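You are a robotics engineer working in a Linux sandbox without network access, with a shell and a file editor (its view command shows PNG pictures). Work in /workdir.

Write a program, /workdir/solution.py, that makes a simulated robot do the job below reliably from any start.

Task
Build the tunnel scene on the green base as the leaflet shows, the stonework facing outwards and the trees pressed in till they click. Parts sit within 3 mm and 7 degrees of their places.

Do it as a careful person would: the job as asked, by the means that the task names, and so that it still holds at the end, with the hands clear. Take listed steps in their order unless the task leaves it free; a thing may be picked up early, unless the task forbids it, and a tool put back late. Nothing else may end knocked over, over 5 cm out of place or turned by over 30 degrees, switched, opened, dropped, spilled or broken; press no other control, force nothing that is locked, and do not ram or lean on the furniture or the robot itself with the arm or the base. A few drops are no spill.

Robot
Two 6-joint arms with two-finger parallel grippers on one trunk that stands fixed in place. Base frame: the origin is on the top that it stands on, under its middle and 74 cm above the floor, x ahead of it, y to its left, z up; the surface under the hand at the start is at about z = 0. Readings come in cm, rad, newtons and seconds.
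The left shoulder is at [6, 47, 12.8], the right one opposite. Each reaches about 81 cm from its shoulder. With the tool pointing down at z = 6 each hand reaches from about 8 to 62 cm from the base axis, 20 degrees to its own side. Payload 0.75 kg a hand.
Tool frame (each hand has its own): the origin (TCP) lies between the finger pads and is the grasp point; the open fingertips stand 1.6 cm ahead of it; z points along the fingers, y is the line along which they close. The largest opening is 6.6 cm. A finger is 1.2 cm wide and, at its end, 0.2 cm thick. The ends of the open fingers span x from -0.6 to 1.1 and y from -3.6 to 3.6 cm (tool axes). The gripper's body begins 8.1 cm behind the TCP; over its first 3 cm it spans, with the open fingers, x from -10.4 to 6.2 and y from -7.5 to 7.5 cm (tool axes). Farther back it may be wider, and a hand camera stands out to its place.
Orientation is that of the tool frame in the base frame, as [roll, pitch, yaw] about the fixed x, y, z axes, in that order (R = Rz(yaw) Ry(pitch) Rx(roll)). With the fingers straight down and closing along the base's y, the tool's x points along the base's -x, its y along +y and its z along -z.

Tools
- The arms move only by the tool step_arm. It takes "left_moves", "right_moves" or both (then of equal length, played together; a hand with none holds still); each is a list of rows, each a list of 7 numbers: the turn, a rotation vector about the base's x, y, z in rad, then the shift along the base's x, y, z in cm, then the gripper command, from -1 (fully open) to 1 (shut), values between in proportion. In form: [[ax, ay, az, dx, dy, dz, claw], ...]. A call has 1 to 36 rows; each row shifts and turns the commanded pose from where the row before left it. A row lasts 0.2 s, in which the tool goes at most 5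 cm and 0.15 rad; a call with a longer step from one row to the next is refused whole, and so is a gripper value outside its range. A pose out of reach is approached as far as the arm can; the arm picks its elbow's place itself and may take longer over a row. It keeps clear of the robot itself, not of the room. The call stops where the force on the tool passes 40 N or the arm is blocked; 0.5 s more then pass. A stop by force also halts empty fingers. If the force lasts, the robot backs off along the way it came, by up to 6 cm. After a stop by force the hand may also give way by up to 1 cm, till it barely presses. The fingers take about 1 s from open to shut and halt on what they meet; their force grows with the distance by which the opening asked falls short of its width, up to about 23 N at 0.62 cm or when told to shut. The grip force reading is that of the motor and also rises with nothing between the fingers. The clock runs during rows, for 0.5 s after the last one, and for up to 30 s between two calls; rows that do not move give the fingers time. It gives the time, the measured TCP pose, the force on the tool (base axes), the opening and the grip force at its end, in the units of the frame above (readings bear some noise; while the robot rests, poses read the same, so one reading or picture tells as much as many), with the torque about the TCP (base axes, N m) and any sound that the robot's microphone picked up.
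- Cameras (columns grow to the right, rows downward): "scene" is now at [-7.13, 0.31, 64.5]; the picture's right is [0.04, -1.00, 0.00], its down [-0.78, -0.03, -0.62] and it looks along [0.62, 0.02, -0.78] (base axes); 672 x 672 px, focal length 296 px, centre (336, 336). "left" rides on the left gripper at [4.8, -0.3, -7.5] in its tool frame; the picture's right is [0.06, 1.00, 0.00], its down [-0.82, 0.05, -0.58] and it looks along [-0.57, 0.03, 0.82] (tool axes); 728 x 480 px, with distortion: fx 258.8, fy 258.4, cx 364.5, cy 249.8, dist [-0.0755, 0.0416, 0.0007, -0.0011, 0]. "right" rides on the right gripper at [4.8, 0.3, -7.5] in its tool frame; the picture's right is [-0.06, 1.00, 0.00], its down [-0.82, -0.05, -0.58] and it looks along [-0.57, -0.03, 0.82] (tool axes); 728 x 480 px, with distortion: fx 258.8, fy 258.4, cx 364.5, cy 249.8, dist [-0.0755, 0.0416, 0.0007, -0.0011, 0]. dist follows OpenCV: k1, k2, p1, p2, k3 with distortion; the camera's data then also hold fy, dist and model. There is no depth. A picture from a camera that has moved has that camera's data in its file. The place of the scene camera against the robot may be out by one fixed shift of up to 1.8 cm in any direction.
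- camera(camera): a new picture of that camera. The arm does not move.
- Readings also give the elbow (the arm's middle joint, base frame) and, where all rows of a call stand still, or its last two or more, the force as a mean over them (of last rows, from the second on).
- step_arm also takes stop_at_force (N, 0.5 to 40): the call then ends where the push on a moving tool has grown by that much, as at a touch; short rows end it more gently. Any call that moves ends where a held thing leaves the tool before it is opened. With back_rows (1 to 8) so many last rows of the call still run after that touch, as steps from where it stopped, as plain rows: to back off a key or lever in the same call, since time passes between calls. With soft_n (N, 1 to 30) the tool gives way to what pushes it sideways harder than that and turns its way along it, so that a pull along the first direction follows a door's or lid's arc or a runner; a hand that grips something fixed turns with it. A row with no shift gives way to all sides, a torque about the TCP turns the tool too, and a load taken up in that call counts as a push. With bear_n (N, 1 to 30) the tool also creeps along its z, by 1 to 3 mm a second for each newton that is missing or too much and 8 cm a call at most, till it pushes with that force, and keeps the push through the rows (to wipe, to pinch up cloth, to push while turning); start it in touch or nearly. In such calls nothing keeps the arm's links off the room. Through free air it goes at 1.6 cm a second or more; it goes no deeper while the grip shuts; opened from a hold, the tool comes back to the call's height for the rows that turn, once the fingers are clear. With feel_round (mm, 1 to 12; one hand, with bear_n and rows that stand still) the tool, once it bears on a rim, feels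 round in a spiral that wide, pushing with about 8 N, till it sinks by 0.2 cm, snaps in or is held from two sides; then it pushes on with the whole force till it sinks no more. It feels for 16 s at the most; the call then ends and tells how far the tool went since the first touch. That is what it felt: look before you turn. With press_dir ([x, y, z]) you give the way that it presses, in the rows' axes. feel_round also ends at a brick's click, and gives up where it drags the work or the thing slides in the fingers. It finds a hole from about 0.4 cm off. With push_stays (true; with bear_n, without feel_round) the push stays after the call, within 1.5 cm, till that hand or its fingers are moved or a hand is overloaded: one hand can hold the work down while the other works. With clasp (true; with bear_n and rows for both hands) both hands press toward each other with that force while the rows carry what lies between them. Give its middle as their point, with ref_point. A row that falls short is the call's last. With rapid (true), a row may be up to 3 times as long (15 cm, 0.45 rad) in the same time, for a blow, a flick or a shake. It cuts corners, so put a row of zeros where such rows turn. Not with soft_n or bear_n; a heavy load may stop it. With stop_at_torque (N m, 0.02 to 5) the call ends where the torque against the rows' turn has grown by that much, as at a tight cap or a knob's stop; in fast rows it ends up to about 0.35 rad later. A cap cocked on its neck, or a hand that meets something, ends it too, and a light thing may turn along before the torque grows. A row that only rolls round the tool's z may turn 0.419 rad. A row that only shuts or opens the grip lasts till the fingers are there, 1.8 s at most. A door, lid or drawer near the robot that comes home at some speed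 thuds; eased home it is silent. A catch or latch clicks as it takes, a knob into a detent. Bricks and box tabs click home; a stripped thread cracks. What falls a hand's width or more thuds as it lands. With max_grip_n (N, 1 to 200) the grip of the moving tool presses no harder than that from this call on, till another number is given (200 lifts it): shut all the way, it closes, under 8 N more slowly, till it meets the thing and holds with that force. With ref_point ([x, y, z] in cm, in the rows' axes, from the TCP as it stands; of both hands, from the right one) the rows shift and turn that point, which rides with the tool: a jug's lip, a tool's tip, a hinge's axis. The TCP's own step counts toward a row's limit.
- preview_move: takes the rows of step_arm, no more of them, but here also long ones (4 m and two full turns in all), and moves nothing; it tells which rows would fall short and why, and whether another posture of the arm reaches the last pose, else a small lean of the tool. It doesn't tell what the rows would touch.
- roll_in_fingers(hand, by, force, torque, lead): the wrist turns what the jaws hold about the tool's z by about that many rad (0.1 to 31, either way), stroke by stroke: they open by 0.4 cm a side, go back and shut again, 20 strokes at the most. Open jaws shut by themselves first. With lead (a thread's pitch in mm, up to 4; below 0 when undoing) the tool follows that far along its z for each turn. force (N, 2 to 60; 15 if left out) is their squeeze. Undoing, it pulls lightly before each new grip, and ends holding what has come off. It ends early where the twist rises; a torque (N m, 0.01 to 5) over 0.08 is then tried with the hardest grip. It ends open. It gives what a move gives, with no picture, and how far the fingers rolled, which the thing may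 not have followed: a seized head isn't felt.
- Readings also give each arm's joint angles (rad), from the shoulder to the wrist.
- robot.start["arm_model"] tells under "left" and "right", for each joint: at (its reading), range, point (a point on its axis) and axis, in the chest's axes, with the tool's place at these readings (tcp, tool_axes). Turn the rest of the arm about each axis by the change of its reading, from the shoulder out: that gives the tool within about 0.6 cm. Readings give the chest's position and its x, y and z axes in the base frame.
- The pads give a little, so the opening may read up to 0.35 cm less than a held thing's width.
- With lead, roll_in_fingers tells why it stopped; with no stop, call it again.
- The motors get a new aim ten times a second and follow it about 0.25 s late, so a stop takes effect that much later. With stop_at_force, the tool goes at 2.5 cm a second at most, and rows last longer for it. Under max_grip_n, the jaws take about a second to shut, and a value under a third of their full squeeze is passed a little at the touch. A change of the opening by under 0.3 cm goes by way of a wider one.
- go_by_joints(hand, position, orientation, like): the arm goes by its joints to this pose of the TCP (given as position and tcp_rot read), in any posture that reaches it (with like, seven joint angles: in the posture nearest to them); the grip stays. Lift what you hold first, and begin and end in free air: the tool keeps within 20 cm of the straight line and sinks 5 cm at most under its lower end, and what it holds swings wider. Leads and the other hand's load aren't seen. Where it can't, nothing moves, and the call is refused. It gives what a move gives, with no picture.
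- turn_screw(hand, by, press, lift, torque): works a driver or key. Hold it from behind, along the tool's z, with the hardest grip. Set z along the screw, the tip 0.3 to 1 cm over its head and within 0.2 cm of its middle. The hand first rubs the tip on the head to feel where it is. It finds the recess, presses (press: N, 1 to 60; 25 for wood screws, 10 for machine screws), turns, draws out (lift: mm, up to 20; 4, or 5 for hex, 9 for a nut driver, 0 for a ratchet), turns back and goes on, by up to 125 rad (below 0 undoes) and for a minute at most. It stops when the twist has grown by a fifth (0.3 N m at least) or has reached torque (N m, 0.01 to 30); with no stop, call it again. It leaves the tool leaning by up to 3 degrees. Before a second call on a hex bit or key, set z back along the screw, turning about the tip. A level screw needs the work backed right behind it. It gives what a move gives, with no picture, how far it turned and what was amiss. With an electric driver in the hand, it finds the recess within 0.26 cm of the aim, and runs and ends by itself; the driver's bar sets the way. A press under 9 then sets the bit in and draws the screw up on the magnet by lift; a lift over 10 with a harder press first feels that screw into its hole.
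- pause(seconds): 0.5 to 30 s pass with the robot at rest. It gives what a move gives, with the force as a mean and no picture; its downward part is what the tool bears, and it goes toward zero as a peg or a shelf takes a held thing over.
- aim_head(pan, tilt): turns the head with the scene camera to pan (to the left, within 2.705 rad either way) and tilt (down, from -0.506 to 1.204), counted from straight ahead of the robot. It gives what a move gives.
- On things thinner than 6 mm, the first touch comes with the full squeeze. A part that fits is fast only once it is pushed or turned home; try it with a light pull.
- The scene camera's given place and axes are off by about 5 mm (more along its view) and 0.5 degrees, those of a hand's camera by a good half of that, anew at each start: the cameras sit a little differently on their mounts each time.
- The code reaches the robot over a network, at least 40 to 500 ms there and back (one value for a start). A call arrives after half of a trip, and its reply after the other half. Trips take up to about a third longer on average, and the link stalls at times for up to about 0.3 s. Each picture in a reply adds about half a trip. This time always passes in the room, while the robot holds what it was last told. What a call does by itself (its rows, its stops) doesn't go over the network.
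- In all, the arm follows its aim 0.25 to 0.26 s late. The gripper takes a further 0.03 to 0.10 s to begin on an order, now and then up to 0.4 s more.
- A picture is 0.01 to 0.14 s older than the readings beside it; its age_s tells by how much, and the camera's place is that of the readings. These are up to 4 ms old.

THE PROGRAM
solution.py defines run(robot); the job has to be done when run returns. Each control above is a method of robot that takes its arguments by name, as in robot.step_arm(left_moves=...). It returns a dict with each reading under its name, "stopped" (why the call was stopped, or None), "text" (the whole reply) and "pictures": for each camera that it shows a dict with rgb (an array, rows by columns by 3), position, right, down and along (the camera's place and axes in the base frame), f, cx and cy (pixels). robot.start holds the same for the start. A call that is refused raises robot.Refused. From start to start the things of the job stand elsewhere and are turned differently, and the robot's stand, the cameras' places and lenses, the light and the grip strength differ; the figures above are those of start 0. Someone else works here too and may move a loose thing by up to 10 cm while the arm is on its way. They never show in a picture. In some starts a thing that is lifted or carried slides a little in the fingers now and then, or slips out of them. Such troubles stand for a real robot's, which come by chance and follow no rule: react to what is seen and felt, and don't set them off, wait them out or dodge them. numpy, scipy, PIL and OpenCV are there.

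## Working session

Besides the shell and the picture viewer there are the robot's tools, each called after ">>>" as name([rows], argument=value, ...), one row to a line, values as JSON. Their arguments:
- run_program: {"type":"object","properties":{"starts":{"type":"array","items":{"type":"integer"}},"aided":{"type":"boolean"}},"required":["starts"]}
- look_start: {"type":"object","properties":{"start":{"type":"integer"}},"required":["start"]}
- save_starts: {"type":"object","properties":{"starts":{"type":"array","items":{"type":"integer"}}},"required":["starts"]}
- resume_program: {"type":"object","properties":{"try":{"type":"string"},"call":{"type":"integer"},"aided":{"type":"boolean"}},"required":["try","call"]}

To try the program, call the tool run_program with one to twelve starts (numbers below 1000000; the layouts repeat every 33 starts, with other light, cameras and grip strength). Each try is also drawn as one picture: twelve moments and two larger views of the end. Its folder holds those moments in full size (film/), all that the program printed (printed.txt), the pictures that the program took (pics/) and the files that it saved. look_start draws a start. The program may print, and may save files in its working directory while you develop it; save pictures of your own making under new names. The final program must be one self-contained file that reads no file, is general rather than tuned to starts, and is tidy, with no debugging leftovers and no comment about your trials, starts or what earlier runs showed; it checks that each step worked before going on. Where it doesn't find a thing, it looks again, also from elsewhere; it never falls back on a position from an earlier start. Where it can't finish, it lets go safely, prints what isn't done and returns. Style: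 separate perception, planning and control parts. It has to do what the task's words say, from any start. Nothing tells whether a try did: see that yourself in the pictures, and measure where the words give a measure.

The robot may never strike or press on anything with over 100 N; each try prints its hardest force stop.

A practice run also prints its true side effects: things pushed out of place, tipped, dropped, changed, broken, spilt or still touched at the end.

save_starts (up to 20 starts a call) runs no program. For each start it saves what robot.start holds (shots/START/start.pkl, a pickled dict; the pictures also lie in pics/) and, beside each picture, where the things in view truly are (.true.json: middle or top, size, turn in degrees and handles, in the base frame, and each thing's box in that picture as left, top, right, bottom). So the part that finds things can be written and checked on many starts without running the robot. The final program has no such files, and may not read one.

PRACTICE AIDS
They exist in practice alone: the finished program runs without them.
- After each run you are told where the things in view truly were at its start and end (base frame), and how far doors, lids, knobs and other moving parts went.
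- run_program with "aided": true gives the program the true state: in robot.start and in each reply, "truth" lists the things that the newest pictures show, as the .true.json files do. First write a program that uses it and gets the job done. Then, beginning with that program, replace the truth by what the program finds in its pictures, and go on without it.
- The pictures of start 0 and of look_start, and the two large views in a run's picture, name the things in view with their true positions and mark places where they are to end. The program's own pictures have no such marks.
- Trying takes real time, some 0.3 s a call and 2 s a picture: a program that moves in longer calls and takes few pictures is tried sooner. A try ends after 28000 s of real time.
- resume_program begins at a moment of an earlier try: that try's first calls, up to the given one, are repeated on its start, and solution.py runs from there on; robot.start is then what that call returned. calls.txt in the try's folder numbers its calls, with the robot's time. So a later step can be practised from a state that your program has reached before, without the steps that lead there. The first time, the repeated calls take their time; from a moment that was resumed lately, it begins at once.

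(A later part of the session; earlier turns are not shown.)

```bash
cd /workdir && wc -l src/*.py && ls && cat dev/mk.sh
```

```text
   257 src/a_geometry.py
   191 src/b_kit.py
   100 src/c_body.py
   303 src/d_perception.py
   488 src/e_parts.py
   372 src/f_planning.py
   243 src/g_control.py
   418 src/h_job.py
  2372 total
dev
pics
runs
shots
snap
solution.py
src
start0
v
#!/bin/sh
# builds dev/sol.py (src + hooks); "mk.sh run [extra.py]" also installs it as solution.py
cd /workdir && cat src/*.py dev/hooks.py > dev/sol.py
[ "$1" = run ] && cat dev/sol.py $2 > solution.py
exit 0
```

```bash
cd /workdir && cat src/h_job.py
```

```text
# ======================================================================================
# Control: the job
# ======================================================================================

class Scout:
    """Takes the pictures that keep the belief about the world true."""

    SWEEP = [(0, 8, 0), (0, -12, 0)] + [(x * side, y, -2) for x, y in ((22, 8), (20, -14), (42, 10), (18, -32), (45, -10))
                                        for side in SIDES]

    def __init__(self, link, pilot):
        self.link, self.pilot, self.planner, self.world = link, pilot, pilot.planner, pilot.world
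        self.eyes, self.calibrated, self.sought = Eyes(self.world), False, set()

    def look(self, camera):
        return self.eyes.place(self.link.picture(camera))

    def look_around(self, hand, place, count, distances=(16, 26), side=np.zeros(3)):
        """Pictures of a place from so many different directions, by choice on a given side of it."""
        pictures = []

        def dislike(toward):
            seen = sum(np.maximum(toward @ unit(picture.eye - place), 0) ** 4 for picture in pictures)
            return 8 * (toward[..., 2] - 0.72) ** 2 + 4 * seen - 5 * toward @ side

        for _ in range(count):
            if self.pilot.travel(hand, (q for q, _ in self.planner.viewpoints(hand, place, distances, dislike))):
                pictures.append(self.look(hand))
        return pictures

    def visit(self, place, count, distances=(16, 26), side=np.zeros(3)):
        """Pictures of a place by the nearer hand, or by the other if that one finds no way."""
        for hand in sorted(HANDS, key=lambda hand: length(place - self.world.calibration.footing(hand)[:3, 3])):
            self.pilot.go_home(other(hand))
            if pictures := self.look_around(hand, place, count, distances, side):
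                return pictures
        return []

    def calibrate(self):
        self.world.leaflet = spot_leaflet(self.look("scene"))
        for hand, side in zip(HANDS, SIDES):
            self.look_around(hand, -4 * side * X, 2, (22, 28))
            self.look_around(hand, -4 * side * X, 3, (16, 24))
            self.pilot.go_home(hand)
        self.calibrated = True

    def take_stock(self, needed):
        """Checks that the loose parts are still there, and looks for missing ones.

        The whole table is searched if the needed kind is missing, or anything that hasn't been sought before.
        """
        world = self.world
        for hand in HANDS:
            self.pilot.go_home(hand)
        overview = self.look("scene")
        for part in world.loose_parts():
            if self.eyes.has_vanished(part, overview):
                world.lose(part)
        world.uncharted = True
        try:
            self._follow_up(overview, overview)
            for place in np.array(world.leads + self.SWEEP, float):
                if needed in world.missing() or set(world.missing()) - self.sought:
                    for picture in self.visit(place, 1, (26, 34)):
                        self._follow_up(picture, overview)
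            world.leads, self.sought = [], set(world.missing())
        finally:
            world.uncharted = False

    def inspect(self):
        """Measures the seated parts from both ends of the tunnel, and those that seem amiss from closer by."""
        world, base = self.world, self.world.calibration.base()
        pictures = [picture for hand, side in zip(HANDS, SIDES) for picture in
                    self.look_around(hand, apply(base, (-4 * side, 0, 2)), 1, (18, 24), base[:3, :3] @ (-0.7 * side, -0.7, 0))]
        sightings = {part: self.eyes.measure(part, pictures) for part in world.parts if part.seat is not None}
        for part, sighting in sightings.items():
            if sighting and not (sighting.present and sits_at(part.kind, sighting.pose, world.pose_of(part))):
                world.unseat(part)
                self.examine(part)

    def examine(self, part):
        """Measures a loose part on the base anew, from the side that faces away from the hill."""
        place = apply(part.pose, part.kind.shape.middle)
        side = unit((place - self.world.calibration.base()[:3, 3]) * (3, 1, 0))
        sighting = self.eyes.measure(part, self.visit(place, 2, (14, 24), side))
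        if sighting and sighting.present:
            part.pose = sighting.pose
        elif sighting:
            self.world.lose(part)

    def _follow_up(self, picture, overview):
        """Looks closely at each place at which a picture hints at a missing part."""
        world, visited = self.world, []
        while world.missing() and len(visited) < 8 + len(world.parts):
            spots = [spot for spot in strange_spots(picture, world.solids(), world.missing())
                     if all(length(spot - seen) > 3 for seen in visited)]
            if not spots:
                break
            visited.append(spots[0])
            close_ups = self.visit(spots[0], 2)
            self.eyes.discover(close_ups + [overview], spots[0])
            self.eyes.discover(close_ups, spots[0])  # a part may have been moved since the overview was taken


class Builder:
    """Carries one part from where it is to a station."""

    def __init__(self, link, scout):
        self.link, self.scout, self.pilot, self.planner = link, scout, scout.pilot, scout.planner
        self.world, self.eyes, self.arms = scout.world, scout.eyes, link.arms
        self.station = self.planned_base = None

    def pick_up(self, hold):
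        hand, part, grasp, arm = hold.hand, hold.part, hold.grasp, self.arms[hold.hand]
        back, pad = pose(-grasp.lead * Z), (PAD_X, 0, FINGERTIP)
        self.pilot.go_home(other(hand))
        arm.set_grip(gape(grasp.grip))
        self.pilot.travel_to(hand, part.pose @ grasp.pose @ back)
        planned = part.pose
        self._measure_at_rest(part, [hand])
        if displacement(part.kind, part.pose, planned) > 0.6:
            raise Setback(f"the {part.kind.name} has shifted")
        goal = self.planner.off_the_ground(part.pose @ grasp.pose, gape(grasp.grip))
        self.pilot.trim(hand, goal @ back @ pose(0.6 * Z), pad, height_slack=0.3)
        with self.pilot.way_back(hand):
            self.pilot.glide(hand, goal, touching=True)
            self.pilot.trim(hand, goal, pad)
        with suppress(Setback):
            arm.set_grip(0)
        if not fits(grasp.grip, arm.opening):
            self.let_go(hold)
            self.world.lose(part)
            raise Setback(f"the fingers didn't close on the {part.kind.name} as they should")
        miss = gap(inverse(part.pose @ grasp.pose) @ self.world.tool(hand), ORIGIN)
        hold.grasp = replace(grasp, pose=grasp.pose @ nudged(ORIGIN, miss * (1, 0, 1, 0, 1, 0)))
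        self.world.hold = hold
        self.pilot.glide(hand, *shifted(self.world.tool(hand), self.planner.way_up(part)), touching=True)

    def let_go(self, hold):
        """Eases the fingers open, so that the part settles between them, and draws them back."""
        arm = self.arms[hold.hand]
        self.pilot.relax(hold.hand)
        hold.part.pose, self.world.hold = self.world.pose_of(hold.part), None
        for opening in (arm.opening - 0.15, arm.opening + 0.2, arm.opening + 0.55, gape(hold.grasp.grip)):
            arm.set_grip(opening, rows=4)
        self.pilot.glide(hold.hand, self.world.tool(hold.hand) @ pose(-hold.grasp.lead * Z))

    def note_loss(self):
        """Counts the held part as missing if the fingers have shut past it."""
        hold = self.world.hold
        if hold and not fits(hold.grasp.grip, self.arms[hold.hand].opening):
            self.arms[hold.hand].set_grip(0)
            if self.arms[hold.hand].opening < SHUT:
                self.world.lose(hold.part)

    def check_hold(self):
        """Measures how the part lies in the fingers; gives how far that is from the former belief."""
        hold = self.world.hold
        if self.arms[hold.hand].opening < SHUT:
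            raise Setback(f"the {hold.part.kind.name} has left the fingers")
        believed, sighting = self.world.pose_of(hold.part), self.eyes.measure(hold.part, [*map(self.scout.look, HANDS)])
        if not (sighting and sighting.present):
            raise Setback(f"the {hold.part.kind.name} can't be made out in the hand")
        hold.grasp = replace(hold.grasp, pose=inverse(sighting.pose) @ self.world.tool(hold.hand))
        return displacement(hold.part.kind, sighting.pose, believed)

    def put_down(self, station):
        """Takes the held part to a station, lets go of it there and measures where it has come to rest."""
        hold, self.station, self.planned_base = self.world.hold, station, self.world.calibration.base()
        self.pilot.go_home(other(hold.hand))
        self.pilot.travel_to(hold.hand, self._tool_at(station.way_in[0]))
        self.pilot.travel(other(hold.hand), self.planner.watch_posts(hold, station))
        if self.check_hold() > 0.8:
            raise Setback(f"the {hold.part.kind.name} has slipped in the fingers")
        if displacement(hold.part.kind, self._target(), station.pose) > 1:
            raise Setback("the base has been moved")
        with self.pilot.way_back(hold.hand, rise=TAB):
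            self._insert(hold)
        self.let_go(hold)
        self.world.calibration.loosen_base(0.03)
        self._measure_at_rest(hold.part, HANDS)

    def abandon(self):
        """Lowers the held part by touch, at a free place if there is a way to one, and lets go."""
        hold, carry = self.world.hold, self.planner.carry_aside(self.world.hold.part)
        self.pilot.go_home(other(hold.hand))
        if carry:
            over = shifted(carry[1].pose, 3 * Z) @ hold.grasp.pose
            self.pilot.travel(hold.hand, [self.world.calibration.readings(hold.hand, over)])
        tool, corners = self.world.tool(hold.hand), apply(self.world.pose_of(hold.part), hold.part.kind.shape.corners)
        self.pilot.lower(hold.hand, tool, shifted(tool, (TABLE_TOP - corners[:, 2].min()) * Z))
        self.let_go(hold)
        self.world.lose(hold.part)

    def straighten(self, part, upright):
        """Pushes a leaning portal upright with the tips of the shut fingers."""
        push = self.planner.righting_push(part, upright)
        if not push:
            raise Setback(f"there is no room to push the {part.kind.name} upright")
        hand, (above, beside, end) = push
        self.pilot.go_home(other(hand))
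        self.arms[hand].set_grip(0)
        self.pilot.travel_to(hand, above)
        self.scout.look(hand)
        self.pilot.trim(hand, beside, (PAD_X, 0, FINGERTIP), height_slack=0.3)
        self.pilot.glide(hand, end, touching=True, pace=CREEP)
        part.pose = upright
        self.pilot.glide(hand, beside, above)
        self.pilot.go_home(hand)
        self.scout.examine(part)

    def _target(self):
        """The pose of the present station; one on the base goes along when that is pushed."""
        shift = ORIGIN if self.station.seat is None else self.world.calibration.base() @ inverse(self.planned_base)
        return shift @ self.station.pose

    def _tool_at(self, offset):
        return shifted(self._target(), offset) @ self.world.hold.grasp.pose

    def _foot(self):
        """The held part's origin in the tool frame."""
        return inverse(self.world.hold.grasp.pose)[:3, 3]

    def _insert(self, hold):
        """Lines a part up over each narrow place of its way in, lowers it through and presses it home.

        If the fingertips would meet the ground first, it is only lined up just above its place.
        """
        hand, kind, pilot, way_in = hold.hand, hold.part.kind, self.pilot, self.station.way_in
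        pilot.trim(hand, self._tool_at(way_in[0]), self._foot(), height_slack=0.5)
        for above, gate in zip(way_in, way_in[1:]):
            arc, joints = pilot.shoulder_arc(hand, self._foot())
            hover = gate - CHAMFER * Z + (pilot.HOVER + CHAMFER) * arc
            if pilot.lower(hand, self._tool_at(above), self._tool_at(hover)) > 0.35 or self.check_hold() > 0.4:
                raise Setback(f"the {kind.name} has met something on its way in")
            pilot.trim(hand, self._tool_at(hover), self._foot(), height_slack=0.2)
            depth = min(0.55, gate[2] - self._least_height())
            self.arms[hand].follow([self.arms[hand].q - (pilot.HOVER + depth) * joints], SLOW / 2, touching=True)
        if self._least_height() > 0.02:
            pilot.trim(hand, self._tool_at(self._least_height() * Z), self._foot(), height_slack=0.09)
        elif kind.clicks and self.station.seat is not None:
            self._press_till_click(hold)
        else:
            self._press_home(hold)

    def _least_height(self):
        """How high above its station the held part is when the fingertips come close to the ground."""
        tool = self._tool_at(0)
        return gap(self.planner.off_the_ground(tool, gape(self.world.hold.grasp.grip)), tool)[2]

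    def _sink(self, hand):
        """Presses the held part lightly into its station, wiggling it where it sticks in the funnel."""
        height, stuck, stalls = gap(self.world.tool(hand), self._tool_at(0))[2], False, 0
        while stalls < 3:
            self.pilot.press(hand, self._tool_at(0), self._foot(), 3.5, radius=0.25 * stuck)
            self.world.calibration.loosen_base(0.1 * stuck)
            before, height = height, gap(self.world.tool(hand), self._tool_at(0))[2]
            if height < 0.1 or not self.station.way_in[-1][2] or self.world.has_clicked(self.station.seat):
                return
            stuck = before - height < 0.12
            stalls += stuck

    def _press_home(self, hold):
        kind = hold.part.kind
        slack = 0.4 if self.station.seat is None else kind.depth / 2 + 0.03
        for _ in range(2):
            self._sink(hold.hand)
            self.check_hold()
            now, target = self.world.pose_of(hold.part), self._target()
            rise = (apply(now, kind.shape.corners) - apply(target, kind.shape.corners))[:, 2].max()
            if rise < slack and displacement(kind, now, target) < 0.55:
                return
            if displacement(kind, now, target) > 0.9:
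                break
        raise Setback(f"the {kind.name} hasn't gone in")

    def _press_till_click(self, hold):
        self._sink(hold.hand)
        for force in (7, 12, 18):
            if not self.world.has_clicked(self.station.seat) and self.check_hold() < 0.4:
                if displacement(hold.part.kind, self.world.pose_of(hold.part), self._target()) < 0.5:
                    self.pilot.press(hold.hand, self._tool_at(0), self._foot(), force)
                    self.pilot.relax(hold.hand)
        if not self.world.has_clicked(self.station.seat):
            raise Setback(f"the {hold.part.kind.name} hasn't clicked")

    def _measure_at_rest(self, part, cameras):
        sighting = self.eyes.measure(part, [*map(self.scout.look, cameras)])
        if not (sighting and sighting.present):
            self.world.lose(part)
            raise Setback(f"the {part.kind.name} is not where it should be")
        part.pose = sighting.pose


def find_stand(link):
    """The rough pose of the robot in the world, or None if the base is nowhere to be seen."""
    for hand, arm in link.arms.items():
        with suppress(Setback):
            arm.follow([HOME[hand]], FAST)
    for pan, tilt in ((0, 1.0), (0.4, 0.9), (-0.4, 0.9)):
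        link.robot.aim_head(pan=pan, tilt=tilt)
        base, likeness = spot_base(link.picture("scene"), flat_pose(34, 0, -TABLE_TOP, -90 * DEG), 22, 30 * DEG)
        if likeness > 0.35:
            return inverse(base)
    return None


class Job:
    """Works through the leaflet's steps. After each action or setback it decides afresh from what it knows."""

    ACTIONS_PER_STEP = 24
    SETBACKS_PER_HOLD = 5

    def __init__(self, link, stand):
        self.world = World(Calibration(stand), link.arms)
        self.planner = Planner(self.world)
        self.pilot = Pilot(self.world, self.planner)
        self.scout = Scout(link, self.pilot)
        self.builder = Builder(link, self.scout)
        self.inspection_due, self.setbacks = False, Counter()
        link.listener = self.world.note_sound

    def run(self):
        world, actions = self.world, Counter()
        while (world.open_steps() or self.inspection_due) and max(actions.values(), default=0) < self.ACTIONS_PER_STEP:
            actions[len(world.open_steps())] += 1
            self._attempt(self._advance)
        for _ in range(3):
            self._attempt(self._withdraw)
        for kind, seat in world.open_steps():
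            print(f"Not done: the {kind.name} at ({seat[0, 3]:.1f}, {seat[1, 3]:.1f}) cm from the middle of the base")

    def _attempt(self, action):
        try:
            action()
        except Setback as setback:
            print("Setback:", setback)
            self.setbacks[self.world.hold] += 1
            self.world.calibration.loosen_base(0.1)

    def _advance(self):
        world = self.world
        self.builder.note_loss()
        kind, seat = (world.open_steps() or [(None, None)])[0]
        if not self.scout.calibrated:
            self.scout.calibrate()
        elif world.hold and self.setbacks[world.hold] >= self.SETBACKS_PER_HOLD:
            self.builder.abandon()
        elif world.hold:
            self._carry(kind, seat)
        elif self.inspection_due:
            self.scout.inspect()
            self._note_seated()
            self.inspection_due = False
        else:
            self._fill(kind, seat)

    def _fill(self, kind, seat):
        upright = self.world.calibration.base() @ seat
        leaning = [part for part in self.world.loose_parts(kind) if leans_at(kind, part.pose, upright)]
        if leaning:
            self.builder.straighten(leaning[0], upright)
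            self._note_seated()
        else:
            self.scout.take_stock(kind)
            if not self._note_seated():
                self._carry(kind, seat)

    def _carry(self, kind, seat):
        carry = self.planner.next_carry(kind, seat)
        if not carry:
            for part in self.world.loose_parts(kind) * (not self.world.hold):
                self.world.lose(part)
            self.planner.failures.clear()
            raise Setback(f"no way is found to bring a {kind.name} to its seat")
        hold, station = carry
        place = hold.part.pose
        try:
            if not self.world.hold:
                self.builder.pick_up(hold)
            place = station.pose
            self.builder.put_down(station)
        except Setback:
            self.planner.failures.append((hold.hand, place @ hold.grasp.pose))
            self.inspection_due |= place is station.pose and station.seat is not None
            raise
        if station.seat is seat and not self._note_seated():
            self.scout.examine(hold.part)
            self._note_seated()

    def _note_seated(self):
        """Ticks off the next steps for which a part has been seen in the seat; tells whether there were any."""
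        world, ticked = self.world, False
        for kind, seat in world.open_steps():
            parts = [part for part in world.loose_parts(kind) if sits_at(kind, part.pose, world.calibration.base() @ seat)]
            if not parts or kind.clicks and not world.has_clicked(seat):
                break
            parts[0].seat, ticked = seat, True
            self.inspection_due |= all(due is not kind for due, _ in world.open_steps())
        return ticked

    def _withdraw(self):
        self.builder.note_loss()
        if self.world.hold:
            self.builder.abandon()
        for hand in HANDS:
            self.pilot.go_home(hand)


def run(robot):
    link = Link(robot)
    stand = find_stand(link)
    if stand is None:
        print("Not done: the base is nowhere to be seen, so nothing is built.")
    else:
        Job(link, stand).run()
```

```bash
cd /workdir && cat src/g_control.py && cat dev/hooks.py
```

```text
# ======================================================================================
# Control: moving the soft arms
# ======================================================================================

FAST, LADEN, SLOW, CREEP = 4.5, 3.0, 1.2, 0.15  # paces, in cm a row


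class Setback(Exception):
    """A step has not gone as planned; the job looks again and plans anew."""


class Link:
    """The connection to the robot, with its newest readings. It passes the sounds of catches on to a listener."""

    def __init__(self, robot):
        self.robot, self.readings, self.listener = robot, robot.start, lambda hand, sound: None
        self.arms = {hand: Arm(self, hand) for hand in HANDS}

    def step(self, hand, rows):
        """Plays rows; tells whether all of them were in reach."""
        try:
            self.readings = self.robot.step_arm(**{hand + "_moves": rows})
        except self.robot.Refused as refusal:
            raise Setback(f"a move was refused: {refusal}") from refusal
        for sound in re.findall("snap|click|pop", str(self.readings.get("heard"))):
            self.listener(hand, sound)
        if self.readings["stopped"]:
            for arm in self.arms.values():
                arm.guess_command(arm.q)
            raise Setback(self.readings["stopped"])
        return "out of reach" not in self.readings["text"]

    def picture(self, name):
        picture = Picture(name, self.robot.camera(camera=name)["pictures"][name])
        if name in HANDS:
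            self.arms[name].note_camera_place(picture.reported)
        return picture


class Arm:
    """One arm. Its motors' aims are set so as to make up for gravity and for friction in the joints.

    Rows only shift the commanded pose, which can't be read, so the belief about it is corrected after free moves.
    """

    FRICTION = np.array([0.0050, 0.0105, 0.0080, 0.0030, 0.0035, 0.0050])
    SOFTNESS = np.array([0, 3.8, 4.5, 36, 22, 33]) * 1e-5  # rad for each N cm
    ROWS_PER_CALL = 36

    def __init__(self, link, hand):
        self.link, self.hand = link, hand
        self.claw, self.reading_errors = -1.0, []
        self.guess_command(self.q + self.sag(self.q))

    def guess_command(self, aims):
        """Sets the belief about the commanded pose from the motors' likely aims."""
        self.command, self.free_moves = tool_pose(aims), 0

    def _reading(self):
        position, angles = (self.link.readings[self.hand + key] for key in ("_position", "_tcp_rot"))
        return pose(position, Rotation.from_euler("xyz", angles).as_matrix())

    def note_camera_place(self, reported):
        """The reading of the tool is off by a fixed shift from what the camera's reported place implies."""
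        self.reading_errors.append(gap(self._reading(), reported @ inverse(CAMERA_MOUNT[self.hand]))[:3])

    @property
    def q(self):
        error = np.mean(self.reading_errors or [0], axis=0)
        return joint_angles(inverse(SHOULDER[self.hand]) @ shifted(self._reading(), -error))

    @property
    def opening(self):
        return self.link.readings[self.hand + "_opening"]

    @staticmethod
    def sag(q):
        """How far each motor has to aim past a joint angle to hold it against gravity."""
        upper, fore, tool = (T[..., :3, :] for T in link_poses(q))
        hand = tool[..., 2] - 0.1 * tool[..., 0]
        levers = [np.vecdot(v, np.cross(upper[..., 1], Z)) for v in (fore[..., 3] / FOREARM, fore[..., 2], hand)]
        twists = [np.vecdot(np.cross(Z, hand), axis) for axis in (fore[..., 2], fore[..., 1], tool[..., 2])]
        return -1e-3 * np.stack([0 * levers[0], 18.5 * levers[0] + 8.3 * levers[1] + 1.6 * levers[2],
                                 10.1 * levers[1] + 0.8 * levers[2],
                                 10.9 * twists[0], 6.7 * twists[1], 9.8 * twists[2]], -1)

    def give(self, force):
        """How far the joints give way when the tool presses straight down with some force."""
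        heights = tool_pose(self.q + 1e-5 * np.eye(7, 6, -1))[:, 2, 3]
        return force * self.SOFTNESS * (heights[1:] - heights[0]) * 1e5

    def _send(self, poses):
        """Leads the commanded pose through the given ones, a row each unless the step is too long for that."""
        aims = [self.command]
        for T in poses:
            aims.extend(between(aims[-1], T, int(stride(gap(T, aims[-1])) / 4.9) + 1))
        for first in range(0, len(aims) - 1, self.ROWS_PER_CALL):
            batch = np.array(aims[first:first + self.ROWS_PER_CALL + 1])
            steps = gap(batch[1:], batch[:-1]).tolist()
            in_reach = self.link.step(self.hand, [[*step[3:], *step[:3], self.claw] for step in steps])
            self.command, holding = batch[-1], self.q + self.sag(self.q)
            if not in_reach or stride(gap(self.command, tool_pose(holding))) > 4:
                self.guess_command(holding)
                raise Setback(f"the {self.hand} arm hasn't got to where it was sent")

    def follow(self, path, pace, touching=False):
        """Goes through a list of joint readings and comes to rest with no joint about to slip."""
        path = densified(np.vstack([self.q, path]), 0.02)
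        rows_gone = np.cumsum([0, *stride(gap(tool_pose(path[1:]), tool_pose(path[:-1]))) / pace + 1e-9])
        count = 1 if rows_gone[-1] < 0.4 else int(rows_gone[-1] + 2.5)
        speeds = np.minimum(1, np.minimum(0.5 * np.arange(1, count + 1), 0.35 * np.arange(count, 0, -1)))
        marks = np.cumsum(speeds) / speeds.sum() * rows_gone[-1]
        wanted = np.column_stack([np.interp(marks, rows_gone, joint) for joint in path.T])
        lean, aims = np.zeros(6), []
        for before, q in zip([path[0], *wanted], wanted):
            lean = np.clip(lean + (q - before) / 0.0006, -1, 1)
            aims.append(q + self.sag(q) + lean * self.FRICTION)
        rest = path[-1] + self.sag(path[-1])
        self._send(tool_pose(np.array(aims + [aims[-1]] * 2 + [rest])))
        moved = np.ptp(path, axis=0) > 0.02
        if moved.any() and not touching:
            self.free_moves += 1
            error = np.clip(self.q - path[-1], -0.03, 0.03) * moved
            self.command = tool_pose(rest + error / min(self.free_moves, 5))

    def set_grip(self, opening, rows=2):
        self.claw = float(np.clip(1 - 2 * opening / WIDE_OPEN, -1, 1))
        self._send([self.command] * rows)


def stride(steps):
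    """The size of steps in cm, with a turn counted like the shift that takes as long."""
    return np.maximum(length(steps[..., :3]), 33 * length(steps[..., 3:]))


class Pilot:
    """Moves the hands to poses in the world."""

    HOVER = 0.45  # the height over a narrow place at which a part is lined up
    LIGHT_PUSH = 0.7  # aiming so far past what stops the tool presses it with some 5 N

    def __init__(self, world, planner):
        self.world, self.planner, self.arms, self.calibration = world, planner, world.arms, world.calibration

    def travel(self, hand, postures, tries=7):
        """Goes to the first of the postures to which there is a way; tells whether there was one."""
        for q in islice(postures, 8):
            path, free = self.planner.route(hand, q, tries)
            if free:
                self.arms[hand].follow(path, LADEN if self.world.load(hand) else FAST)
                return True
        return False

    def travel_to(self, hand, T):
        if not self.travel(hand, [self.calibration.readings(hand, T)], tries=50):
            raise Setback(f"there is no free way for the {hand} hand")

    def go_home(self, hand):
        """Takes an empty hand out of the way, slowly if room is tight, and opens it."""
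        if abs(self.arms[hand].q - HOME[hand]).max() > 0.05:
            path, free = self.planner.route(hand, HOME[hand], tries=50)
            if path is None:
                raise Setback(f"there is no way back for the {hand} hand")
            self.arms[hand].follow(path, FAST if free else SLOW, touching=not free)
        if self.arms[hand].claw > -1:
            self.arms[hand].set_grip(WIDE_OPEN)

    def glide(self, hand, *goals, touching=False, pace=SLOW):
        """Takes the tool slowly along straight lines."""
        corners = [self.world.tool(hand), *goals]
        path = self.calibration.readings(hand, np.concatenate([between(A, B, 6) for A, B in zip(corners, goals)]), 0.45)
        if not within_limits(path, margin=-0.06).all() or abs(np.diff([self.arms[hand].q, *path], axis=0)).max() > 0.4:
            raise Setback(f"the {hand} arm is at the end of its reach")
        self.arms[hand].follow(path, pace, touching)

    @contextmanager
    def way_back(self, hand, rise=0.0):
        """On a setback, the tool rises by so much and slowly returns to where it is now."""
        start = self.world.tool(hand)
        try:
            yield
        except Setback:
            self.glide(hand, shifted(self.world.tool(hand), rise * Z), start, touching=True)
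            raise

    def trim(self, hand, goal, point, height_slack=0.15):
        """Brings a point of the tool frame closely to where it is at the goal pose.

        The three big joints move in jerks, so small misses are taken out by a slight lean of the wrist.
        """
        slack = np.array([0.025, 0.025, height_slack / 2, 0.012, 0.012, 0.004])
        if stride(gap(goal, self.world.tool(hand))) > 1.0:
            self.glide(hand, goal)
        for attempt in range(7):
            q = self.arms[hand].q
            poses = self.calibration.tool(hand, q + 1e-5 * np.eye(7, 6, -1)) @ pose(point)
            miss, J = gap(goal @ pose(point), poses[0]) / slack, (gap(poses[1:], poses[0]) / slack).T * 1e5
            if abs(miss).max() < 2.0 + 0.3 * attempt:
                return
            options = []
            for big in product((0, 1), repeat=3):
                step = np.linalg.lstsq(np.vstack([J * (*big, 1, 1, 1), 10 * np.eye(6)]), [*miss, *[0] * 6])[0]
                options.append((length(J @ step - miss) ** 2 + (1 + 0.5 * attempt) * sum(big), step))
            step = min(options, key=lambda option: option[0])[1]
            self.arms[hand].follow([q + step / max(abs(step).max() / 0.08, 1)], SLOW, touching=True)
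        if (abs(apply(goal, point) - apply(self.world.tool(hand), point)) > 0.3 + 2 * slack[:3]).any():
            raise Setback(f"the {hand} hand is held up")

    def lower(self, hand, start, end):
        """Lowers the tool along a line in short steps, so that it only presses lightly on what may stop it.

        Gives the height over the end that is left.
        """
        line, stalls = gap(start, end), 0
        height = gap(self.world.tool(hand), end)[2]
        while height > 0.15 and stalls < 2:
            step = min(height, self.LIGHT_PUSH)
            aside = line[:3] * (1, 1, 0) * np.clip((height - step) / line[2], 0, 1)
            self.glide(hand, shifted(end, aside + (height - step) * Z), touching=True)
            before, height = height, gap(self.world.tool(hand), end)[2]
            stalls += before - height < 0.3 * step
        return height

    def press(self, hand, goal, point, force, radius=0.0):
        """Presses down toward a goal with some newtons, while a point of the tool frame circles and twists over it."""
        phases = np.linspace(0, 4 * np.pi, 25 if radius else 1)
        sizes = radius * np.minimum(1, np.minimum(phases, phases[::-1]) / 1.5)
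        steps = np.outer(sizes * np.cos(phases), (1, 0, 0, 0, 0, 0)) + np.outer(sizes * np.sin(phases), (0, 1, 0, 0, 0, 0.04))
        steps[:, 2] = gap(self.world.tool(hand), goal)[2] - 0.15
        path = self.calibration.readings(hand, nudged(goal @ pose(point), steps) @ pose(-point))
        self.arms[hand].follow(path - self.arms[hand].give(force), 0.35, touching=True)

    def shoulder_arc(self, hand, point):
        """The shift of a point of the tool frame, and the turn of the joints, per cm that the shoulder alone lifts it."""
        joints = np.eye(6)[1]
        places = apply(self.calibration.tool(hand, self.arms[hand].q + np.outer([0, 1e-4], joints)), point)
        shift = (places[1] - places[0]) * 1e4
        return shift / shift[2], joints / shift[2]

    def relax(self, hand):
        self.arms[hand].follow([self.arms[hand].q], SLOW, touching=True)


# ---------------------------------------------------------------- development hooks (never in the final file)
import pickle, time, traceback, resource
np.set_printoptions(precision=2, suppress=True, linewidth=200)
KINDS = [TRACK, PORTAL, *WALLS, HILL, SLOPE, HUT, TREE]
SHAPES = [k.shape for k in KINDS] + [BASE, BOARD, TABLE, LEAFLET, FINGERS[1], FINGERS[-1], PALM, UPPER_ARM_SHAPE, FOREARM_SHAPE, FOOT, MAST, CABLES, *ROOM_WALLS]
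class D: log = []; n = 0; world = None; link = None; trace = None; cap = 3000
def pack(solids): return [(SHAPES.index(s), T) for s, T in solids]
def note(tag, **k): D.log.append(dict(tag=tag, t=D.link.readings["t"] if D.link else 0, **k))
def say(*a): print("%5.0f" % D.link.readings["t"], *a, file=D.trace, flush=True)
def wrap(owner, name, after=None, before=None):
    old = getattr(owner, name) if owner else globals()[name]
    def new(*a, **k):
        if before: before(*a, **k)
        r = old(*a, **k)
        if after: after(r, *a, **k)
        return r
    setattr(owner, name, new) if owner else globals().__setitem__(name, new)
def sd(s): return s and {k: getattr(s, k) for k in ("pose", "agreement", "support", "spill", "pattern", "extent", "area", "present")}
def st(s): return "none" if not s else "agr %.2f sup %.2f spill %.2f pat %.2f ext %d" % (s.agreement, s.support, s.spill, s.pattern, s.extent)
def snapshot():
    w = D.world; c = w.calibration
    return dict(stand=c.stand, state=c.state.copy(), leaflet=w.leaflet, uncharted=w.uncharted, q={h: w.arms[h].q for h in HANDS}, opening={h: w.arms[h].opening for h in HANDS},
                parts=[(KINDS.index(p.kind), w.pose_of(p), None if p.seat is None else [x is p.seat for x in p.kind.seats].index(True)) for p in w.parts],
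                hold=w.hold and (w.hold.hand, w.parts.index(w.hold.part), w.hold.part.kind.grips.index(w.hold.grasp.grip), w.hold.grasp.pose, w.hold.grasp.lead))
class Spy:
    def __init__(self, robot): self.robot, self.start, self.Refused, self.calls = robot, robot.start, robot.Refused, 0
    def __getattr__(self, name):
        def call(**k):
            r = getattr(self.robot, name)(**k); self.calls += 1
            d = {a: b for a, b in r.items() if a not in ("pictures", "text") and (a != "truth" or name == "camera")}; D.text = r["text"]
            if name == "camera": D.n += 1; d["pic"] = {a: b for a, b in r["pictures"][k["camera"]].items() if a != "rgb"}
            note("call", name=name, args=k, reply=d, n=D.n, call=self.calls)
            if r.get("stopped") or r.get("heard"): say("   !!", r.get("heard"), r.get("stopped"))
            return r
        return call
def install():
    wrap(Link, "__init__", lambda r, s, robot: setattr(D, "link", s))
    wrap(World, "__init__", lambda r, s, *a: setattr(D, "world", s))
    wrap(Link, "picture", lambda p, *a: setattr(p, "n", D.n))
    def obs(f, s, p, shape, *a, **k): p.__dict__.setdefault("fits", []).append(({BASE: "base", BOARD: "board", JAWS: "jaws"}[shape], round(float(f.agreement), 2), int(f.extent)))
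    wrap(Calibration, "observe", obs)
    def placed(p, *a): note("placed", n=p.n, name=p.name, pose=p.pose, white=p.white, robot=pack(p.robot_solids), fits=p.fits, world=snapshot()); say("      pic", p.n, p.name, p.eye, p.fits)
    wrap(Eyes, "place", placed)
    def measured(s, eyes, part, pictures):
        e = D.world.pose_of(part); note("measure", part=D.world.parts.index(part), pics=[p.n for p in pictures], world=snapshot(), result=sd(s))
        say("   measure", part.kind.name, [p.n for p in pictures], st(s), s and gap(s.pose, e) * np.repeat([1, 57.3], 3))
    wrap(Eyes, "measure", measured)
    wrap(Eyes, "discover", None, lambda eyes, pictures, centre: (note("discover", pics=[p.n for p in pictures], centre=centre, world=snapshot()), say("discover", centre, [p.n for p in pictures])))
    wrap(None, "find_part", lambda s, kind, *a: s and say("   found", kind.name, s.pose[:3, 3], rotvec(s.pose[:3, :3]) * 57.3, st(s)))
    wrap(Eyes, "has_vanished", lambda r, eyes, part, p: r and say("VANISHED", part.kind.name, part.pose[:3, 3]))
    def carried(c, pl, kind, seat):
        note("plan", world=snapshot(), kind=KINDS.index(kind))
        say("plan", kind.name, seat[:2, 3], c and (c[0].hand, c[0].part.kind.grips.index(c[0].grasp.grip), "from", c[0].part.pose[:3, 3], "to", c[1].pose[:3, 3], "tilt %.0f" % (np.arccos(-(c[1].pose @ c[0].grasp.pose)[2, 2].clip(-1, 1)) * 57.3), "call", D.link.robot.calls))
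    wrap(Planner, "next_carry", carried)
    def trimmed(r, s, hand, goal, point, **k):
        miss = gap(goal @ pose(point), D.world.tool(hand) @ pose(point)); note("trim", miss=miss, moves=D.link.robot.calls - D.c0); say("      trim", D.link.robot.calls - D.c0, miss * np.repeat([1, 57.3], 3))
    wrap(Pilot, "trim", trimmed, lambda *a, **k: setattr(D, "c0", D.link.robot.calls))
    wrap(Pilot, "lower", lambda r, s, hand, a, b, **k: say("      lower", D.link.robot.calls - D.c0, gap(D.world.tool(hand), b)[:3], D.link.readings[hand + "_contact_force"]), lambda *a, **k: setattr(D, "c0", D.link.robot.calls))
    wrap(Arm, "follow", lambda r, s, path, pace, touching=False: note("follow", hand=s.hand, start=D.q0, goal=path[-1], end=s.q, touching=touching), lambda s, *a, **k: setattr(D, "q0", s.q))
    wrap(Arm, "set_grip", lambda r, s, o, **k: say("      grip", s.hand, round(o, 2), s.opening))
    wrap(Setback, "__init__", lambda r, s, *a: (say("SETBACK", *a, D.text[:300].replace("\n", " ") * ("hasn't got to" in a[0])), note("setback", text=a[0])))
    wrap(Pilot, "press", lambda r, s, hand, goal, point, force, radius=0: say("      " + ("wiggle" if radius else "press"), force, gap(D.world.tool(hand) @ pose(point), goal @ pose(point))[:3]))
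    def cap(job):
        if D.link.readings["t"] > D.cap: job.ACTIONS_PER_STEP = 0
    wrap(Job, "_advance", None, cap)
    wrap(World, "lose", None, lambda s, part: say("LOSE", part.kind.name))
    wrap(Scout, "inspect", None, lambda s: say("inspect"))
    wrap(Scout, "examine", None, lambda s, part: say("EXAMINE", part.kind.name))
    wrap(Builder, "abandon", None, lambda s: say("ABANDON"))
    wrap(Builder, "straighten", None, lambda s, part, T: (say("STRAIGHTEN", part.kind.name, T[:3, 3], part.pose[:3, 2], "call", D.link.robot.calls), note("straighten", world=snapshot())))
import builtins
def print(*a, **k):
    if not a or not str(a[0]).startswith(("Setback:", "Not done: the")): builtins.print(*a, **k)
def verdict(robot):
    things = {}
    for cam in ("scene", "left", "right"):
        for t in robot.camera(camera=cam).get("truth", []): things[t["name"], tuple(t["centre"])] = t
    if not things: return
    b = [t for t in things.values() if "base" in t["name"]][0]; W = inverse(flat_pose(*b["centre"][:2], b["centre"][2] + 1.1, b["yaw"] * DEG)); bad = []
    for kind, seat in STEPS:
        cz = dict(zip(KINDS, (0.5, 3.0, 1.5, 1.5, 4.0, 2.75, 1.35, 2.7)))[kind]; per = 360 / kind.symmetry
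        c = [(length(apply(W, t["centre"]) - apply(seat, cz * Z)), t["tilt"], abs((t["yaw"] - b["yaw"] - np.arctan2(seat[1, 0], seat[0, 0]) / DEG + per / 2) % per - per / 2) * (kind is not TREE)) for t in things.values() if kind.name in t["name"]]
        d, tilt, yaw = min(c, default=(99, 0, 0))
        if d > 0.3 or tilt > 5 or yaw > 5: bad.append("%s %.2f t%d y%d" % (kind.name, d, tilt, yaw))
    print("VERDICT", bad[:3] or "OK", len(D.world.open_steps())); say("VERDICT", bad or "OK")
main = run
def run(robot):
    D.trace = open("trace.txt", "w"); install(); note("start", reply={a: b for a, b in robot.start.items() if a != "pictures"})
    try: spy = Spy(robot); main(spy); verdict(spy)
    except Exception: print(traceback.format_exc()[-450:])
    finally:
        pickle.dump(D.log, open("log.pkl", "wb"))
        print(len([e for e in D.log if e["tag"] == "setback"]), "setbacks t %.0f cpu %.0f mem %d pics %d" % (D.link.readings["t"], time.process_time(), resource.getrusage(0).ru_maxrss / 1024, D.n))
```

```bash
cd /workdir/runs && for s in 209 212 214; do echo == $s; grep -n -E "!!|plan tree|press|wiggle|SETBACK|VERDICT" 024_start$s/trace.txt | awk '/plan tree/{f=1} f' | cut -c1-170 | head -50; done
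```

```text
== 209
554: 1340 plan tree [12.   7.8] ('left', 0, 'from', array([-36.13,   1.2 ,  -2.56]), 'to', array([12.  ,  7.81,  0.02]), 'tilt 37', 'call', 675)
566: 1382 SETBACK the tree has met something on its way in 
567: 1384 plan tree [12.   7.8] ('left', 0, 'from', array([-36.03,   1.21,  -2.54]), 'to', array([12.  ,  7.81,  0.02]), 'tilt 38', 'call', 696)
577: 1412    !! snap None
578: 1414       press 3.5 [-0.07 -0.07  0.02]
580: 1417    !! pop None
608: 1456 plan tree [12.   7.8] ('right', 0, 'from', array([11.99,  7.81,  0.05]), 'to', array([11.99,  7.81,  0.02]), 'tilt 15', 'call', 734)
614: 1471    !! snap None
616: 1472    !! pop None
626: 1498    !! snap None
627: 1500       press 3.5 [-0.01  0.    0.07]
637: 1522 plan tree [-11.5   7.5] ('left', 0, 'from', array([-33.99, -13.01,  -2.52]), 'to', array([-11.48,   7.5 ,   0.02]), 'tilt 7', 'call', 772)
653: 1563    !! snap None
654: 1565       press 3.5 [ 0.03 -0.03 -0.  ]
664: 1585 plan tree [-10.5  -7. ] ('left', 0, 'from', array([-11.47, -19.24,  -0.9 ]), 'to', array([-10.51,  -7.  ,   0.02]), 'tilt 52', 'call', 810)
680: 1629    !! snap None
681: 1631       press 3.5 [-0.02 -0.02  0.03]
712: 1683 VERDICT OK
== 212
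536: 1168 plan tree [12.   7.8] ('right', 0, 'from', array([-17.09, -20.07,  -2.46]), 'to', array([12.  ,  7.79,  0.02]), 'tilt 30', 'call', 650)
552: 1212       press 3.5 [ 0.05 -0.03  0.27]
553: 1212    !! snap None
554: 1214       press 3.5 [ 0.03 -0.04  0.05]
564: 1233 plan tree [-11.5   7.5] ('left', 0, 'from', array([-33.71, -19.  ,  -2.44]), 'to', array([-11.49,   7.51,   0.01]), 'tilt 7', 'call', 687)
580: 1271    !! snap None
581: 1273       press 3.5 [-0.01  0.    0.05]
582: 1273    !! pop None
596: 1303 plan tree [-11.5   7.5] ('left', 0, 'from', array([-11.5 ,   7.52,   0.06]), 'to', array([-11.49,   7.48,   0.01]), 'tilt 7', 'call', 727)
602: 1316    !! snap None
604: 1318    !! pop None
614: 1346    !! snap None
615: 1348       press 3.5 [ 0.01 -0.01  0.03]
625: 1368 plan tree [-10.5  -7. ] ('left', 0, 'from', array([-37.63,   0.4 ,  -2.44]), 'to', array([-10.49,  -7.02,   0.02]), 'tilt 0', 'call', 769)
641: 1405    !! snap None
642: 1407       press 3.5 [-0.04 -0.01  0.05]
669: 1436 VERDICT OK
== 214
577: 1387 plan tree [12.   7.8] ('left', 0, 'from', array([-33.9 ,   4.36,  -2.53]), 'to', array([12.01,  7.81,  0.02]), 'tilt 30', 'call', 721)
593: 1433    !! snap None
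594: 1436       press 3.5 [ 0.02 -0.01  0.04]
604: 1456 plan tree [-11.5   7.5] ('left', 0, 'from', array([-26.51, -24.03,  -2.46]), 'to', array([-11.49,   7.49,   0.01]), 'tilt 0', 'call', 760)
620: 1504       press 3.5 [ 0.05 -0.02  0.12]
621: 1504    !! snap None
622: 1506       press 3.5 [ 0.01 -0.01  0.01]
632: 1527 plan tree [-10.5  -7. ] ('left', 0, 'from', array([-14.27, -12.47,  -0.95]), 'to', array([-10.49,  -7.  ,   0.02]), 'tilt 45', 'call', 800)
648: 1576    !! snap None
649: 1578       press 3.5 [ 0.   -0.02  0.05]
651: 1581    !! pop None
664: 1608 plan tree [-10.5  -7. ] ('left', 0, 'from', array([-10.52,  -7.02,   0.05]), 'to', array([-10.51,  -7.01,   0.02]), 'tilt 0', 'call', 841)
670: 1625    !! snap None
672: 1626    !! pop None
682: 1644    !! snap None
683: 1646       press 3.5 [-0.   -0.02  0.04]
710: 1679 VERDICT OK
```

```bash
cd /workdir && grep -n -A22 "def note_sound" src/*.py
```

```text
src/e_parts.py:359:    def note_sound(self, hand, sound):
src/e_parts.py-360-        """A tree snaps as it clicks in and pops if it comes loose again, in the hole nearest to the moving hand."""
src/e_parts.py-361-        seat = min(TREE.seats, key=lambda seat: length(gap(self.calibration.base() @ seat, self.tool(hand))[:3]))
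src/e_parts.py-362-        self.clicked = [clicked for clicked in self.clicked if clicked is not seat] + [seat] * (sound != "pop")
src/e_parts.py-363-        for part in self.parts:
src/e_parts.py-364-            if part.seat is seat and not self.has_clicked(seat):
src/e_parts.py-365-                self.unseat(part)
src/e_parts.py-366-
src/e_parts.py-367-    def has_clicked(self, seat):
src/e_parts.py-368-        return any(seat is clicked for clicked in self.clicked)
src/e_parts.py-369-
src/e_parts.py-370-    def loose_parts(self, kind=None):
src/e_parts.py-371-        return [part for part in self.parts if part.seat is None and kind in (None, part.kind)]
src/e_parts.py-372-
src/e_parts.py-373-    def missing(self):
src/e_parts.py-374-        """The kinds of which a part is unaccounted for, those that are easiest to tell first."""
src/e_parts.py-375-        return [kind for kind in (HILL, SLOPE, HUT, TREE, TRACK, PORTAL, *WALLS)
src/e_parts.py-376-                if sum(part.kind is kind for part in self.parts) < len(kind.seats)]
src/e_parts.py-377-
src/e_parts.py-378-    def open_steps(self):
src/e_parts.py-379-        return [(kind, seat) for kind, seat in STEPS if not any(part.seat is seat for part in self.parts)]
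src/e_parts.py-380-
src/e_parts.py-381-    def ground(self):
```

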